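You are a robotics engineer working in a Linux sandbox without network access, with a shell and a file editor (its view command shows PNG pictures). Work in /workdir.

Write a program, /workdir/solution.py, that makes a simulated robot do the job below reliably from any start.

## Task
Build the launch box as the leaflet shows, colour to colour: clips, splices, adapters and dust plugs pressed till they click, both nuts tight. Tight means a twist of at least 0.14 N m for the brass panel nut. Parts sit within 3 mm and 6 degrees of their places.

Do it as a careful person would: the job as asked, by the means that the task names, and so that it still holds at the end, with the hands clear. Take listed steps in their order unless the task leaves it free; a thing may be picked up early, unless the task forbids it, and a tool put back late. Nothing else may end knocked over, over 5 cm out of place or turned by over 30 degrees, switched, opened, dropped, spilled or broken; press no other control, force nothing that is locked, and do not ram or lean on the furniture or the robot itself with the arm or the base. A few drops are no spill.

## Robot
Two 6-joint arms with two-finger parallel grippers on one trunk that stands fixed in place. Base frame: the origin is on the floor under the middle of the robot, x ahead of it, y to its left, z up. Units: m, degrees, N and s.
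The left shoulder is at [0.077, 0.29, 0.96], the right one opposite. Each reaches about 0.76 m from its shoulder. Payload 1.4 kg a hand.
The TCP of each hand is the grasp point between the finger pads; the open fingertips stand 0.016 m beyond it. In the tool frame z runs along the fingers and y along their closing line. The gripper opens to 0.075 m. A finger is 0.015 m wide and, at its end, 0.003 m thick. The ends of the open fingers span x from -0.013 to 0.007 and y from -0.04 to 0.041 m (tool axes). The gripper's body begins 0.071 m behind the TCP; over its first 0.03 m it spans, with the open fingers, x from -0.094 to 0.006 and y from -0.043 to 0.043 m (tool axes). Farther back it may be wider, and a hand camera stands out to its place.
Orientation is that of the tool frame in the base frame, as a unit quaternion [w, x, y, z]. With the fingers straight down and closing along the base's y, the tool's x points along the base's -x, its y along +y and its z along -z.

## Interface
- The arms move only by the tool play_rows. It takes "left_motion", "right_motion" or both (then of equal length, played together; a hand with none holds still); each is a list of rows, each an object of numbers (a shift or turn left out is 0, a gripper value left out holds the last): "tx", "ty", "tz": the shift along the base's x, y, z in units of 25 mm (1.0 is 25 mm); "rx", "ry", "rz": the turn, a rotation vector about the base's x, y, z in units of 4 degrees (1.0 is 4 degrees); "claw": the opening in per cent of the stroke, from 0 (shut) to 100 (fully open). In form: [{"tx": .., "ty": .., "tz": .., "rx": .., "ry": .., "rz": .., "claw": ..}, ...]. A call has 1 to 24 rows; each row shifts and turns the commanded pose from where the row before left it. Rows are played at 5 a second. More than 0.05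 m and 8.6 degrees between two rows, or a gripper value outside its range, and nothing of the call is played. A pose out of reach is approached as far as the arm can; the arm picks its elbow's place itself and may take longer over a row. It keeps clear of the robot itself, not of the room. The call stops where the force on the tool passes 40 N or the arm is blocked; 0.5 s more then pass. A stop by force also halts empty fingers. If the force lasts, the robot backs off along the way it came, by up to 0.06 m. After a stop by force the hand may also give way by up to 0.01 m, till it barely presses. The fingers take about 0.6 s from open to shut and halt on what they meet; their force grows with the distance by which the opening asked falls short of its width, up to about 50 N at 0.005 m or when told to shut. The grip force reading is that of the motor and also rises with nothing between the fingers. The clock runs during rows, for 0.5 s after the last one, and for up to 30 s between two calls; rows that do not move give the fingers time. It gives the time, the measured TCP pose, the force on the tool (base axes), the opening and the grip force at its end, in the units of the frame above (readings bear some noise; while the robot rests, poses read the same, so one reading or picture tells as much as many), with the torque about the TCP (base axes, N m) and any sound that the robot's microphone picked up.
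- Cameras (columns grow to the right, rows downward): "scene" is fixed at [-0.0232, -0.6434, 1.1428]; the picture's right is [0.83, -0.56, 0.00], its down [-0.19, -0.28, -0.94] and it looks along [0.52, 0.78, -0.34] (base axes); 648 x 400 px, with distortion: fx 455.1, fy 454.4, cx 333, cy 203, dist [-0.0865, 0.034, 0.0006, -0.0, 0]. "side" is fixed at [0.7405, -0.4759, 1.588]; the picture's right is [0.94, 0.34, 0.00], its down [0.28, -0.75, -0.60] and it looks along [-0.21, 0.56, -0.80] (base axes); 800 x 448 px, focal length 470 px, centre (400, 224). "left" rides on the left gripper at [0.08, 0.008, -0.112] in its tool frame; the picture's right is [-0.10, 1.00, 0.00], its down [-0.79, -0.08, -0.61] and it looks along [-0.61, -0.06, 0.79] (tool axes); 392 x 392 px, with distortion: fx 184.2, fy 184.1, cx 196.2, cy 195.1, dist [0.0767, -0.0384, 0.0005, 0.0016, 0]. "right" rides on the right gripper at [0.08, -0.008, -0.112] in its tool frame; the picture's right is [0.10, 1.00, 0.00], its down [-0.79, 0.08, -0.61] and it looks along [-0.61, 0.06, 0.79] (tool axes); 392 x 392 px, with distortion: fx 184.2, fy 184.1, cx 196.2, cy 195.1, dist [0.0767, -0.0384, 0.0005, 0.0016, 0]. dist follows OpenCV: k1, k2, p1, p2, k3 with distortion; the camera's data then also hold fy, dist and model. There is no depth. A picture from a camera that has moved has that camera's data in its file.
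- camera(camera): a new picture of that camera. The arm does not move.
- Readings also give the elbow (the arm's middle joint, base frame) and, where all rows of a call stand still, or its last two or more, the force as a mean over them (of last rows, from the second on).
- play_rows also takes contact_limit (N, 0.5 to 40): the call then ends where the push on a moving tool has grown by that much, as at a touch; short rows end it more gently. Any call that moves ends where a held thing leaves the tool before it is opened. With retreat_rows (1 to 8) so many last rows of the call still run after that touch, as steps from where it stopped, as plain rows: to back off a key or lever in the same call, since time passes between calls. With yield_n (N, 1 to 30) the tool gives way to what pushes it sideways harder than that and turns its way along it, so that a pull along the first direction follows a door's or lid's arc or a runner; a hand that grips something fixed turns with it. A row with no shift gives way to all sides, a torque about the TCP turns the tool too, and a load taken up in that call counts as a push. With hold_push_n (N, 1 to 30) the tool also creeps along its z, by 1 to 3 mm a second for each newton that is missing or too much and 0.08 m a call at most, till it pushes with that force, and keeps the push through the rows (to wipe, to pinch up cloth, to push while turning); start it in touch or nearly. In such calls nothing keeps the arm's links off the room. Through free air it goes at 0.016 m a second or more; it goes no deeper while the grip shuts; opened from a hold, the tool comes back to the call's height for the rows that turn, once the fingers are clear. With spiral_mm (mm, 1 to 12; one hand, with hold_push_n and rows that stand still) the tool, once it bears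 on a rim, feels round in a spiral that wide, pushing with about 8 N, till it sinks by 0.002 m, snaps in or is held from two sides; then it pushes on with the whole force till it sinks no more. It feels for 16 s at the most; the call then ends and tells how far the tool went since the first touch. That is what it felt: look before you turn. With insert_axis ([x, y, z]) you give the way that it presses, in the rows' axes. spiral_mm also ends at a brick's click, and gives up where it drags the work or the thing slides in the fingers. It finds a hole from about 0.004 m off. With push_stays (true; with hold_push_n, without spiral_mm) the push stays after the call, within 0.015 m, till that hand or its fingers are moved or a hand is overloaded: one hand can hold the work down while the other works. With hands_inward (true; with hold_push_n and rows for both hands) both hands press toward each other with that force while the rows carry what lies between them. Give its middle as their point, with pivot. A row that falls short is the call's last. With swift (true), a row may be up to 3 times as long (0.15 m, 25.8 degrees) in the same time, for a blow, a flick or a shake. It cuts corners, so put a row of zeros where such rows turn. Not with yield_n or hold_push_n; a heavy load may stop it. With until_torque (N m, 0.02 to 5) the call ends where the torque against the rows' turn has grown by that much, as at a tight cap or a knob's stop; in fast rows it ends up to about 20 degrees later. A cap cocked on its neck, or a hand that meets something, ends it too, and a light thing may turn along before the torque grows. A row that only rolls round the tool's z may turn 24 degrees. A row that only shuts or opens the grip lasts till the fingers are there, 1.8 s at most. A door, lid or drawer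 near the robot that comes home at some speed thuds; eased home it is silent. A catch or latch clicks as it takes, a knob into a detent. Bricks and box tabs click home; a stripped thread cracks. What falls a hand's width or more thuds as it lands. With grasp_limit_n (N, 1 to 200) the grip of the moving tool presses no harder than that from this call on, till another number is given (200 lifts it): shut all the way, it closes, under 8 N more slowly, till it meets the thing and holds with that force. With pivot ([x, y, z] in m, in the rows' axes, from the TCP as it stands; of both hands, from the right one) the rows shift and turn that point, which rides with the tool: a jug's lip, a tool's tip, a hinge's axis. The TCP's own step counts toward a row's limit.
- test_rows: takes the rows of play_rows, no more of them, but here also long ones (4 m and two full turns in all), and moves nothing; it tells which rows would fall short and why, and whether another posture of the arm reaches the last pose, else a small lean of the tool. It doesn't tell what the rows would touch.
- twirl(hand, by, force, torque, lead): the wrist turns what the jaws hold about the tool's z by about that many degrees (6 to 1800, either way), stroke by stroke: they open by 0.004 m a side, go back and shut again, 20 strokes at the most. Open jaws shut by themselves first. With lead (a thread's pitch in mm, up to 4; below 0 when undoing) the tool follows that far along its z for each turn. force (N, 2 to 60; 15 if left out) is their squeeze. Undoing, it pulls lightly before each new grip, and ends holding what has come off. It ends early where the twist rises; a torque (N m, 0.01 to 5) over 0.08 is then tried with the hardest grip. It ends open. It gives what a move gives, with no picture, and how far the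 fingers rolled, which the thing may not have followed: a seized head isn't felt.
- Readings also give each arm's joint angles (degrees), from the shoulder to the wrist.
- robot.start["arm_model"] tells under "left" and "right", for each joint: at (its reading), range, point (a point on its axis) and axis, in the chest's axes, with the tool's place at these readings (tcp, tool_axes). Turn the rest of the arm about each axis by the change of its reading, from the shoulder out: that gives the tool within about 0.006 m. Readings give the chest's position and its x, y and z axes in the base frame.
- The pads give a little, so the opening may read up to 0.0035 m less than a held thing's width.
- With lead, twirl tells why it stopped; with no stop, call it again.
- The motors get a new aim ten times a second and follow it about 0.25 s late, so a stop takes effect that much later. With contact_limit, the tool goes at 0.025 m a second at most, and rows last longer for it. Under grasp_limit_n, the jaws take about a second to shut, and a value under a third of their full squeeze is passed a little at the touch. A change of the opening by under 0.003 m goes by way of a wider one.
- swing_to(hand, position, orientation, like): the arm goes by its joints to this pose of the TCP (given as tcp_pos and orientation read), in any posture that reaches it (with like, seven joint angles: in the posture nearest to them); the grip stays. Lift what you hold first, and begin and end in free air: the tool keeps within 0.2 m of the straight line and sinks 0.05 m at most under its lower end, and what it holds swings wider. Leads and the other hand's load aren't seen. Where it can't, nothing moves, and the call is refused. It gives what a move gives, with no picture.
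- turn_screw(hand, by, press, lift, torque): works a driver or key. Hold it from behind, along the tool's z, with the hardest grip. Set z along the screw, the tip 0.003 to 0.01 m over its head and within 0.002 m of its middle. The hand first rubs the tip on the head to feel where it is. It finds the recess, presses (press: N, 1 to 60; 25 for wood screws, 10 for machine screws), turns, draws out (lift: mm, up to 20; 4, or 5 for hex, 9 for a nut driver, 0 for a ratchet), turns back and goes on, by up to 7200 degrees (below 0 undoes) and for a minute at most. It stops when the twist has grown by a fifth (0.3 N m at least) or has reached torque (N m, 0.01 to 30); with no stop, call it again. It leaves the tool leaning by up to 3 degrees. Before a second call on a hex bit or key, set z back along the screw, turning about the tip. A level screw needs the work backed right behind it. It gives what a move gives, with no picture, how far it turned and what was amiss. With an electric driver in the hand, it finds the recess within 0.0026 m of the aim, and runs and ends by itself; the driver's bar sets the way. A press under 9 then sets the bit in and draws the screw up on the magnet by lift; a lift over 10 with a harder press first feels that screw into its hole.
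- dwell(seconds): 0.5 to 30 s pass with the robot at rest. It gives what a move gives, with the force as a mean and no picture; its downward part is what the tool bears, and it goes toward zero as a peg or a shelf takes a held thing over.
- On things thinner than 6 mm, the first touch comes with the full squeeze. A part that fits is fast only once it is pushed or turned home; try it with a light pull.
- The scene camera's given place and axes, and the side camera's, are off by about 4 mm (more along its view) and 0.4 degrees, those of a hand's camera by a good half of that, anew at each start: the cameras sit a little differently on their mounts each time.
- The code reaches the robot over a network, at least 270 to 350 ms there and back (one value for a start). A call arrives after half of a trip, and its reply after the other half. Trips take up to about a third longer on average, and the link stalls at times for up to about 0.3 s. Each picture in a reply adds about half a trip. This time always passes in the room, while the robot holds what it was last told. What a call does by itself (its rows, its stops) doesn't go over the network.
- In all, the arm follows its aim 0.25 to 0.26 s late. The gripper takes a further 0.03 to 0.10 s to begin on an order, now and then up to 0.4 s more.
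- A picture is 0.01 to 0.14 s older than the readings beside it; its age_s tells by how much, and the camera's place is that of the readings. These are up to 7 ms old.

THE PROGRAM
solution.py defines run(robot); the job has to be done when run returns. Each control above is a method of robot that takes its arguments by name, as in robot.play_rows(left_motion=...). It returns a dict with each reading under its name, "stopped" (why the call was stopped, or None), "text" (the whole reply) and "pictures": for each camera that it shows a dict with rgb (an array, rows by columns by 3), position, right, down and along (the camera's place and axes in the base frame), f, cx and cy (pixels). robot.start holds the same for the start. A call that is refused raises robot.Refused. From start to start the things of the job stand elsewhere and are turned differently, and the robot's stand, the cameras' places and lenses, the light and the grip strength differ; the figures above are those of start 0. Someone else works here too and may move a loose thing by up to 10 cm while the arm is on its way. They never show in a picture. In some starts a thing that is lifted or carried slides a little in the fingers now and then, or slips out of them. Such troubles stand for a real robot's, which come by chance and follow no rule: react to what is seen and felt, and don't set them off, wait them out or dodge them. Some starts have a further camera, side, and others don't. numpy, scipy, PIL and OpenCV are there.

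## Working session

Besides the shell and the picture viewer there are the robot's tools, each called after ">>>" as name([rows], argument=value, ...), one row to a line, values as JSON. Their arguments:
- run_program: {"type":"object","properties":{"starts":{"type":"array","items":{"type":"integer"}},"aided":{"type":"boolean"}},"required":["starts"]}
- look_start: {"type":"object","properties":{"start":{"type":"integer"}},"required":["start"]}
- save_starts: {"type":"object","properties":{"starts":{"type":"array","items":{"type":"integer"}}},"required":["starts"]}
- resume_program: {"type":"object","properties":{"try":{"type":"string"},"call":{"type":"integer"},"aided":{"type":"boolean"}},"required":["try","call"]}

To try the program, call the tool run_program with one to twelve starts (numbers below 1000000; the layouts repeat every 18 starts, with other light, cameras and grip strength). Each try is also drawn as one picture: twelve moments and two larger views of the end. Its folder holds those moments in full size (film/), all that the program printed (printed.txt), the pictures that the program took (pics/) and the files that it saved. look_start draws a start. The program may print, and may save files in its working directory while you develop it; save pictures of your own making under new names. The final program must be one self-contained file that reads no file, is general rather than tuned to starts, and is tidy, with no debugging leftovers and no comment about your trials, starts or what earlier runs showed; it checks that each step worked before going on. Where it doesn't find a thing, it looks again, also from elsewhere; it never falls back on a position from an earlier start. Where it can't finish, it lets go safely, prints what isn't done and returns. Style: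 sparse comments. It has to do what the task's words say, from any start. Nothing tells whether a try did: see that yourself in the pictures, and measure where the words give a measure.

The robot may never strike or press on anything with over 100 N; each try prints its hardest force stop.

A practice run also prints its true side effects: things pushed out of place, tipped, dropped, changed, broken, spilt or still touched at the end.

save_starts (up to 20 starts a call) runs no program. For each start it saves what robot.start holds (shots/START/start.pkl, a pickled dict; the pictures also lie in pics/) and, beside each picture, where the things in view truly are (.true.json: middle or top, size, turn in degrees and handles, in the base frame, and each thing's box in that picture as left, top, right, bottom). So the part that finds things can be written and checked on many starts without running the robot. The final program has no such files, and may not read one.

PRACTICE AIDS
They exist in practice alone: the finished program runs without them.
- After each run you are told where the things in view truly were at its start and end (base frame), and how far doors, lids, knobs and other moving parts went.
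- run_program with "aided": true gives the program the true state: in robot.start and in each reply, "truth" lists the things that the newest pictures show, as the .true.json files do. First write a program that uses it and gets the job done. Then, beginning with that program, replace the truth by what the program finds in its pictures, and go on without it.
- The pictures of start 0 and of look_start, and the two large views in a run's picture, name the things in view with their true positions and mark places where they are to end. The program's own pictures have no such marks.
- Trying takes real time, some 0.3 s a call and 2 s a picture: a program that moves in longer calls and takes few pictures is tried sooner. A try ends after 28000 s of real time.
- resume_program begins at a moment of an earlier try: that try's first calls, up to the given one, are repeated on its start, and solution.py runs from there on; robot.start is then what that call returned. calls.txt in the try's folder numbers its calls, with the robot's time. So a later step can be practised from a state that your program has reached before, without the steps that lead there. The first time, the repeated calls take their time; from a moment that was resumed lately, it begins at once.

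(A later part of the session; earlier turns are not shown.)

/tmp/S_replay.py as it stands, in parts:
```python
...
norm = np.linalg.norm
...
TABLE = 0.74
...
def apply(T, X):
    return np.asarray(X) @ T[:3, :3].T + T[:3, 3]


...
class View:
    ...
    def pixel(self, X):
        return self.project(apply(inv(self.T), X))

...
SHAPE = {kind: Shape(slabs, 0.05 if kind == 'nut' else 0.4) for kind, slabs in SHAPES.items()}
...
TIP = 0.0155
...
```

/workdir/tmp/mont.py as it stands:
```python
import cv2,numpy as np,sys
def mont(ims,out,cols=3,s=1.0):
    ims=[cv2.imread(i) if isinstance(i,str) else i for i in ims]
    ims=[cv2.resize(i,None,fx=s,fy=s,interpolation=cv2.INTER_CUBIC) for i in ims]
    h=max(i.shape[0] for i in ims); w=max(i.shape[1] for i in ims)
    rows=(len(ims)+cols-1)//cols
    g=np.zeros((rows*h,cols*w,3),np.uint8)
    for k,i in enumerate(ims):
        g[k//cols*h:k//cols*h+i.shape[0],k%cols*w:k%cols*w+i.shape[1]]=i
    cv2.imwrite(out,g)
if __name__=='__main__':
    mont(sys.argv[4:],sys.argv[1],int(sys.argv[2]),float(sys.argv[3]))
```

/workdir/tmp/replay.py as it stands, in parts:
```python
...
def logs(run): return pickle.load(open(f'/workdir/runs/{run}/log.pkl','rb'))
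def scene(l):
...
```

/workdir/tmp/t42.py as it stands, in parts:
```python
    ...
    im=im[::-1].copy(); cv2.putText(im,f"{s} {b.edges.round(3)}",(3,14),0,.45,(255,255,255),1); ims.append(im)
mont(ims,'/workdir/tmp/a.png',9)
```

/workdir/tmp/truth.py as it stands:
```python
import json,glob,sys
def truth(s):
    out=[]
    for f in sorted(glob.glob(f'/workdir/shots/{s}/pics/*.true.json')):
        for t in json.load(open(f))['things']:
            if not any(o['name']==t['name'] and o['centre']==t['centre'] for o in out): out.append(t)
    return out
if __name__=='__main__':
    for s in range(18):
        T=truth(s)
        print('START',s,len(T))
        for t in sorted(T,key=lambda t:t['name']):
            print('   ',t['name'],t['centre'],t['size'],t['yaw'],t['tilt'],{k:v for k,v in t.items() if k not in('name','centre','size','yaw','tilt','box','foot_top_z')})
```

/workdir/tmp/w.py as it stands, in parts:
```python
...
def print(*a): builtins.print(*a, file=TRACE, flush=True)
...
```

```bash
cd /workdir/tmp && cat > t59.py <<'E'
from replay import *
# list pictures in call range with truth and estimate of a kind
run,kind,a,z=sys.argv[1],sys.argv[2],int(sys.argv[3]),int(sys.argv[4]); L=logs(run)
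for i,l in enumerate(L):
    if a<=l['n']<=z:
        est=[(T,on) for k,h,T,on in l.get('things',[]) if k==kind and on in(None,'held')]
        tr=[t for t in l['truth'] or [] if kind in t['name']]
        tip=apply(l['tool'],[0,0,TIP])
        e=min(est,key=lambda e:norm(e[0][:3,3]-tip),default=None); t=min(tr,key=lambda t:norm(np.array(t['centre'])-tip),default=None)
        print(i,l['n'],l['h'][0],l['tag'].split()[-1],'w%.1f'%(l['width']*1e3),'tip',(tip-[0,0,TABLE])*1e3,'p%.0f'%np.degrees(np.arccos(-l['tool'][2,2])),'est',e and (apply(e[0],SHAPE[kind].middle)-[0,0,TABLE])*1e3,'true',t and (np.array(t['centre'])-[0,0,TABLE])*1e3,t and t.get('turn_deg',t.get('turn')), t and np.array(t['size'])*1e3)
E
python3 t59.py 031_start11 splice 600 1061 | grep -v look_at | cut -c1-170; python3 t59.py 031_start12 splice 548 612 | cut -c1-170;  python3 t59.py 031_start6 splice 576 700 | grep -v look_at| cut -c1-170
```

```text
112 604 l sight w22.1 tip [397.21 598.43  32.05] p1 est [392.99 599.07   3.25] true [402. 593.   4.] None [38.  6.  7.]
113 610 l sight w22.1 tip [396.07 603.53   9.74] p1 est [392.32 599.8    3.26] true [402. 593.   4.] None [38.  6.  7.]
114 617 l ti w0.0 tip [390.93 597.53   2.65] p1 est [392.43 599.65   3.26] true [402. 593.   4.] None [38.  6.  7.]
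118 639 l sight w21.8 tip [394.96 599.04  31.99] p1 est [391.63 600.57   3.25] true [402. 593.   4.] None [38.  6.  7.]
119 645 l sight w21.8 tip [395.62 601.82  12.89] p2 est [391.92 599.56   3.22] true [402. 593.   4.] None [38.  6.  7.]
120 650 l take w5.3 tip [391.24 597.04   0.24] p0 est [392.49 599.58   3.24] true [402. 592.   4.] None [38.  6.  7.]
121 654 l fit w5.3 tip [467.24 247.18  66.72] p0 est [467.5  244.66  69.71] true [472. 237.  70.] None [38.  6.  7.]
122 666 l seat_frame w5.3 tip [468.08 248.8   24.94] p1 est [467.82 245.75  27.92] true [473. 236.  30.] None [38.  6.  7.]
123 681 l seat_frame w5.3 tip [467.09 248.83  17.32] p1 est [466.87 245.99  20.39] true [472. 239.  23.] None [38.  6.  7.]
124 689 l seat_frame w5.3 tip [470.9  245.74  24.62] p1 est [471.1  243.21  27.61] true [475. 235.  29.] None [38.  6.  7.]
125 704 l seat_frame w5.3 tip [466.97 246.95  13.94] p0 est [466.68 243.97  17.1 ] true [472. 236.  20.] None [38.  6.  7.]
131 734 l sight w49.9 tip [443.8  167.67  32.45] p1 est [439.05 165.16   3.89] true [443. 158.   3.] None [38.  6.  7.]
132 744 l sight w49.9 tip [444.62 164.61   7.88] p1 est [439.05 165.16   3.89] true [443. 158.   3.] None [38.  6.  7.]
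133 753 l ti w0.0 tip [439.57 166.32   1.71] p1 est [439.05 165.16   3.89] true [441. 154.   3.] None [38.  6.  7.]
137 777 r sight w57.0 tip [443.55 167.04  49.43] p44 est [436.48 160.96   3.05] true [441. 154.   3.] None [38.  6.  7.]
138 783 r sight w57.3 tip [442.81 170.29  47.79] p46 est [434.62 160.01   2.68] true [441. 154.   3.] None [38.  6.  7.]
139 793 r ti w57.1 tip [442.02 172.34  47.04] p47 est [433.36 160.23   2.7 ] true [441. 154.   3.] None [38.  6.  7.]
143 816 r sight w27.0 tip [437.73 164.96  32.28] p48 est [434.96 160.69   3.25] true [441. 154.   3.] None [38.  6.  7.]
144 829 r sight w27.0 tip [435.7  167.38   8.85] p47 est [434.85 160.32   2.91] true [441. 154.   3.] None [38.  6.  7.]
148 853 r sight w35.0 tip [444.81 156.53  29.  ] p43 est [435.04 160.37   3.25] true [441. 154.   3.] None [38.  6.  7.]
149 858 r sight w35.0 tip [442.25 159.66  10.73] p43 est [435.28 160.32   3.14] true [441. 154.   3.] None [38.  6.  7.]
150 865 r take w5.9 tip [436.47 159.19   5.12] p43 est [434.91 160.64   3.85] true [440. 157.   4.] None [38.  6.  7.]
151 868 r set_down w5.9 tip [447.18 121.84  56.77] p44 est [448.5  123.53  55.55] true [455. 120.  55.] None [38.  6.  7.]
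154 885 l sight w22.6 tip [452.3  120.03  25.06] p2 est [447.36 123.26   3.25] true [451. 117.   3.] None [38.  6.  7.]
155 891 l sight w22.6 tip [452.49 120.79  11.71] p1 est [446.71 122.42   3.3 ] true [451. 117.   3.] None [38.  6.  7.]
156 908 l ti w0.0 tip [449.67 127.63   2.75] p1 est [447.17 124.31   3.21] true [451. 117.   3.] None [38.  6.  7.]
160 919 l sight w14.7 tip [447.19 117.6   30.95] p1 est [446.93 123.82   3.25] true [451. 117.   3.] None [38.  6.  7.]
161 922 l sight w14.7 tip [450.4  121.57   9.44] p1 est [446.44 123.98   3.24] true [451. 117.   3.] None [38.  6.  7.]
162 931 l ti w0.0 tip [447.08 120.87   3.74] p1 est [446.32 123.81   3.23] true [451. 117.   3.] None [38.  6.  7.]
166 944 l sight w57.0 tip [446.95 127.45  28.86] p19 est [447.37 123.87   3.05] true [451. 117.   3.] None [38.  6.  7.]
167 950 l sight w57.0 tip [452.27 123.8   13.76] p19 est [447.42 121.98   3.09] true [451. 117.   3.] None [38.  6.  7.]
168 958 l ti w57.0 tip [446.22 127.62   6.7 ] p21 est [448.47 123.01   3.07] true [451. 117.   3.] None [38.  6.  7.]
172 987 l sight w21.8 tip [454.02 125.24  32.44] p1 est [447.71 124.25   3.25] true [451. 117.   3.] None [38.  6.  7.]
173 999 l sight w21.8 tip [450.08 123.7    6.86] p0 est [447.69 124.32   3.25] true [451. 117.   3.] None [38.  6.  7.]
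174 1012 l ti w0.0 tip [449.25 126.03   1.65] p1 est [447.15 124.4    3.27] true [451. 117.   3.] None [38.  6.  7.]
178 1043 l sight w22.1 tip [447.68 117.46  32.33] p1 est [447.26 124.53   3.25] true [451. 117.   3.] None [38.  6.  7.]
179 1048 l sight w22.1 tip [447.36 121.77   7.22] p0 est [446.75 124.43   3.23] true [451. 117.   3.] None [38.  6.  7.]
180 1056 l ti w0.0 tip [449.13 121.42   3.26] p0 est [446.4  124.01   3.2 ] true [453. 115.   3.] None [38.  6.  7.]
93 550 l look_at w74.5 tip [347.34 -76.11  58.75] p0 est [402.88 -28.52   0.81] true [413. -30.   3.] None [38.  6.  7.]
94 552 l look_at w74.5 tip [370.97 -51.1   76.14] p29 est [402.88 -28.52   0.81] true [413. -30.   3.] None [38.  6.  7.]
95 556 l sight w22.0 tip [406.57 -28.35  32.31] p1 est [405.23 -28.79   3.25] true [413. -30.   3.] None [38.  6.  7.]
96 559 l sight w22.0 tip [406.12 -30.97  11.44] p1 est [404.19 -28.89   3.22] true [413. -30.   3.] None [38.  6.  7.]
97 578 l ti w0.0 tip [402.47 -30.18   7.27] p0 est [403.68 -29.27   3.22] true [413. -30.   3.] None [38.  6.  7.]
98 583 l look_at w74.5 tip [443.36 380.49 122.58] p20 est [403.68 -29.27   3.22] true [413. -30.   4.] None [38.  6.  7.]
99 585 l look_at w74.5 tip [349.86 -75.4   60.9 ] p0 est [403.68 -29.27   3.22] true [413. -30.   4.] None [38.  6.  7.]
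100 595 l look_at w74.5 tip [372.21 -52.69  80.65] p29 est [403.68 -29.27   3.22] true [413. -30.   4.] None [38.  6.  7.]
101 599 l sight w22.4 tip [408.09 -30.21  32.66] p1 est [404.62 -29.27   3.25] true [413. -30.   4.] None [38.  6.  7.]
102 602 l sight w22.4 tip [405.12 -31.67   9.58] p0 est [403.89 -29.84   3.25] true [413. -30.   4.] None [38.  6.  7.]
103 609 l take w5.6 tip [402.62 -28.5   -0.21] p1 est [403.48 -29.31   3.21] true [413. -31.   4.] None [38.  6.  7.]
119 596 l sight w22.3 tip [445.49 -19.09  49.74] p11 est [442.29 -18.84  18.  ] true [446. -20.  16.] None [38.  6.  7.]
120 601 l sight w22.3 tip [440.78 -20.91  23.75] p11 est [439.5  -18.65  17.83] true [446. -20.  16.] None [38.  6.  7.]
121 610 l ti w0.0 tip [438.78 -19.39  20.03] p10 est [439.23 -18.75  17.81] true [446. -20.  16.] None [38.  6.  7.]
125 621 l sight w21.7 tip [452.98 -17.34  41.46] p37 est [442.57 -17.66  14.2 ] true [446. -20.  16.] None [38.  6.  7.]
126 626 l sight w21.7 tip [451.58 -20.04  24.79] p36 est [443.   -19.13  14.31] true [446. -20.  16.] None [38.  6.  7.]
127 635 l take w15.2 tip [447.29 -17.3   13.48] p36 est [443.31 -19.12  14.47] true [446. -20.  17.] None [38.  6.  7.]
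128 647 l set_down w15.2 tip [445.86 223.07  41.08] p35 est [444.26 218.38  41.82] true [447. 215.  44.] None [38.  6.  7.]
131 667 l sight w22.0 tip [447.73 215.68  30.72] p1 est [445.89 217.49   3.25] true [451. 217.  16.] None [38.  6.  7.]
132 669 l sight w22.0 tip [455.88 222.96  11.52] p2 est [451.34 222.83   3.6 ] true [451. 217.  16.] None [38.  6.  7.]
133 676 l ti w22.0 tip [455.16 220.94   9.96] p1 est [450.64 221.51   3.53] true [451. 217.  16.] None [38.  6.  7.]
137 689 l sight w21.7 tip [447.18 218.02  29.08] p1 est [445.93 218.39   3.25] true [451. 217.  16.] None [38.  6.  7.]
138 691 l sight w21.7 tip [452.25 220.96  11.08] p1 est [450.76 221.46   3.52] true [451. 217.  16.] None [38.  6.  7.]
139 698 l ti w22.0 tip [452.49 220.06   9.47] p1 est [450.9  220.94   3.51] true [451. 217.  16.] None [38.  6.  7.]
```

```bash
cd /workdir/tmp && cat > t60.py <<'E'
from replay import *
from mont import mont
# crops round a kind's estimate: cols zoom halfsize kind RUN:i,j
cols,k,h,kind=int(sys.argv[1]),int(sys.argv[2]),int(sys.argv[3]),sys.argv[4]; ims=[]
for a in sys.argv[5:]:
    run,ii=a.split(':'); L=logs(run)
    for i in ii.split(','):
        l=L[int(i)]; b,v,arm=scene(l); c=[p for p in b.parts if p.kind==kind and (p.on is None or p.held)]
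        p=min(c,key=lambda p:norm(v.pixel(p.centre)-[196,130])); u=np.clip(v.pixel(p.centre),h,392-h).astype(int)
        im=cv2.resize(np.uint8(v.rgb[u[1]-h:u[1]+h,u[0]-h:u[0]+h]),None,fx=k,fy=k,interpolation=cv2.INTER_CUBIC)[...,::-1].copy()
        cv2.putText(im,f"{run[9:]}:{i} {l['tag'].split()[-1]}",(3,14),0,.5,(255,255,255),1); ims.append(im)
mont(ims,'/workdir/tmp/a.png',cols)
E
python3 t60.py 4 4 40 splice 031_start6:117,118,119,120,127,129,130,131 031_start11:126,127,129,130,135,136,164,165
```

```text
(no output)
```

View /workdir/tmp/a.png

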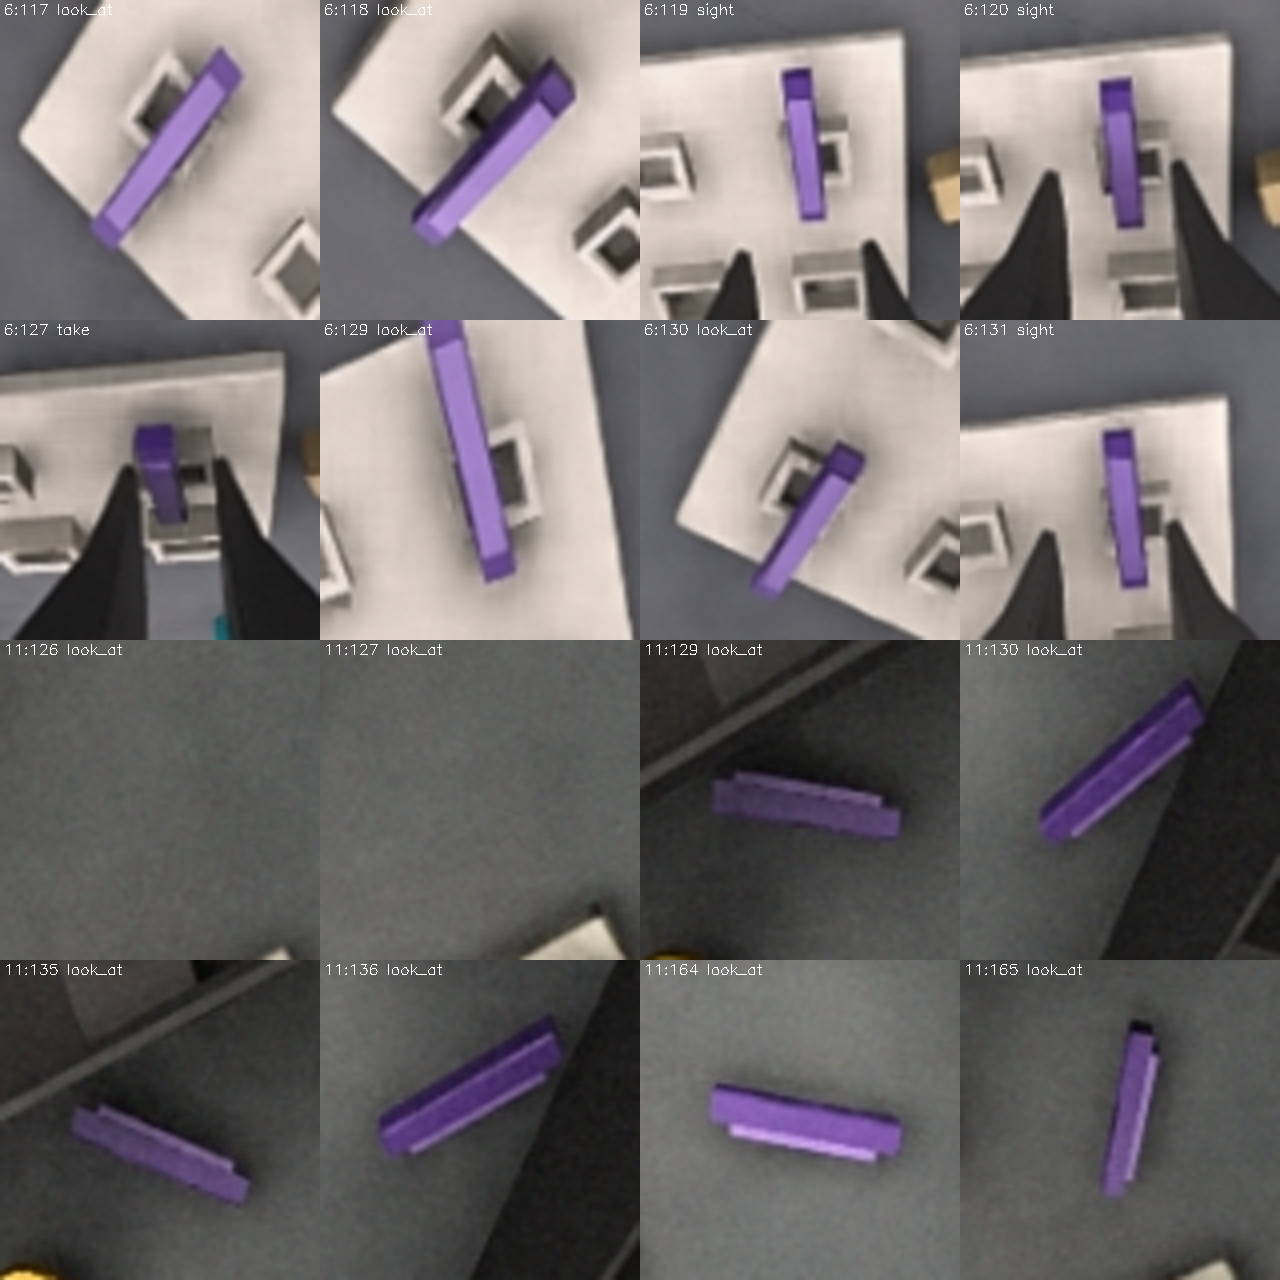

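```bash
cd /workdir/tmp && python3 - <<'E'
from replay import *
for s in (10,9,14,16,13,0):
    L=logs('031_start%d'%s); print(s,[(i,l['tag'].split()[-1]) for i,l in enumerate(L) if l['tag'].startswith('panel') and l['tag'].split()[-1] in('fit','seat_frame','check_panel')][:9])
E
grep -B8 -A3 "panel has moved" ../runs/031_start9/trace.txt | cut -c1-140;  grep -B14 -A3 "refused" ../runs/031_start13/trace.txt | cut -c1-140; grep -B8 -A8 "not to be seen" ../runs/031_start1/trace.txt | cut -c1-140
```

```text
10 [(156, 'seat_frame'), (160, 'fit'), (161, 'seat_frame'), (162, 'seat_frame'), (163, 'seat_frame'), (164, 'seat_frame'), (165, 'seat_frame'), (166, 'seat_frame'), (167, 'seat_frame')]
9 [(130, 'seat_frame'), (134, 'fit'), (139, 'seat_frame'), (143, 'fit'), (144, 'seat_frame'), (145, 'seat_frame'), (146, 'seat_frame'), (147, 'check_panel')]
14 [(129, 'seat_frame'), (133, 'fit'), (134, 'seat_frame'), (135, 'seat_frame'), (136, 'check_panel')]
16 [(117, 'seat_frame'), (121, 'fit'), (122, 'seat_frame'), (123, 'seat_frame'), (124, 'seat_frame'), (125, 'check_panel')]
13 [(117, 'seat_frame'), (121, 'fit'), (122, 'seat_frame'), (123, 'seat_frame'), (124, 'check_panel')]
0 [(127, 'seat_frame'), (131, 'fit'), (132, 'seat_frame'), (133, 'seat_frame'), (134, 'check_panel')]
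         touch 1 aim [0. 0.] at [0.1  0.01] out [-0.04  1.  ] rot [-0.35  0.57 -0.86] sunk 4.8 F [0.6 1.4 4.3] J6 82
 1012 #807 do panel
 1012 #807  locate panel/None(743,485,0.0 y-91 t0)
            weak case 0.65 pic 130
 1030 #820  take left panel/None(742,486,0.0 y-90 t0) G(c17.3 p58 o75)
            -> width 65.3 grip [ 1.4  -0.59  0.63 -0.23 -0.64 -0.5 ]
 1071 #855  fit panel
            weak panel 0.47 pic 134
Trying again: the panel has moved in the fingers.
 1083 #863 set_down left 
 1110 #881 do panel
 1110 #881  bring_case 
             -> width 5.1 grip [ 0.33 -1.01 -0.01  0.04  0.68  6.69]
 4335 #3005   set_down right 
 4352 #3015  inspect plug/6(333,25,0.0 y-57 t0)
            -> True plug/6(335,23,0.0 y116 t0)
 4365 #3020  take left plug/6(335,23,0.0 y116 t0) G(c2.6 p0 o22)
            -> width 5.1 grip [-2.27  0.    2.65 -0.    0.42  0.  ]
 4382 #3031  fit blue dust plug
         touch 1 aim [0. 0.] at [ 0.32 -0.1 ] out [0.21 0.98] rot [ 0.39 -0.17 -0.7 ] sunk 5.8 F [-1.3  0.1  1.3] J6 93
  ! 3053 play_rows None ['heard: snap']
 4416 #3057 do green dust plug
 4416 #3057  inspect plug/4(336,-207,0.0 y74 t0)
            -> True plug/4(321,-201,0.0 y70 t103)
 4435 #3071  shift plug/4(321,-201,0.0 y70 t103)
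 4435 #3071   take right plug/4(321,-201,0.0 y70 t103) G(c5.5 p38 o29)
Trying again: swing_to was refused: it found no way there; nothing moved.
 4456 #3087 do green dust plug
 4456 #3087  bring_case 
 4456 #3087   locate case/None(391,466,0.0 y97 t0)
         stroke 74 total 3015 Tz -0.07 F [-2.8  0.5 -0.8] row 16 (left hand): the held 
         stroke 190 total 3205 Tz 0.41 F [-0.5 -1.4  0.2] 
  ! 1635 play_rows stopped in row 17 (left hand): the held thing left the tool; the commanded pose is now the measured one []
         stroke 75 total 3280 Tz -0.05 F [-3.5 -0.6  1.2] row 17 (left hand): the held 
Trying again: the nut does not get tight.
 2086 #1642 do nut 1
 2086 #1642  bring_case 
 2086 #1642   locate case/None(394,485,0.0 y103 t0)
Trying again: the case is not to be seen.
 2323 #1817 do nut 1
 2323 #1817  bring_case 
 2323 #1817   locate case/None(392,482,0.0 y102 t0)
 2336 #1828  tighten nut 1
         stroke 192 total 3471 Tz 0.30 F [ 6.6  0.8 -0.7] 
         stroke 190 total 3662 Tz 0.36 F [ 5.5  0.6 -0.9] 
         stroke 190 total 3852 Tz 0.32 F [ 7.9  1.  -1.9] 
         stroke 190 total 4042 Tz 0.22 F [ 7.   0.5 -0.4] 
```

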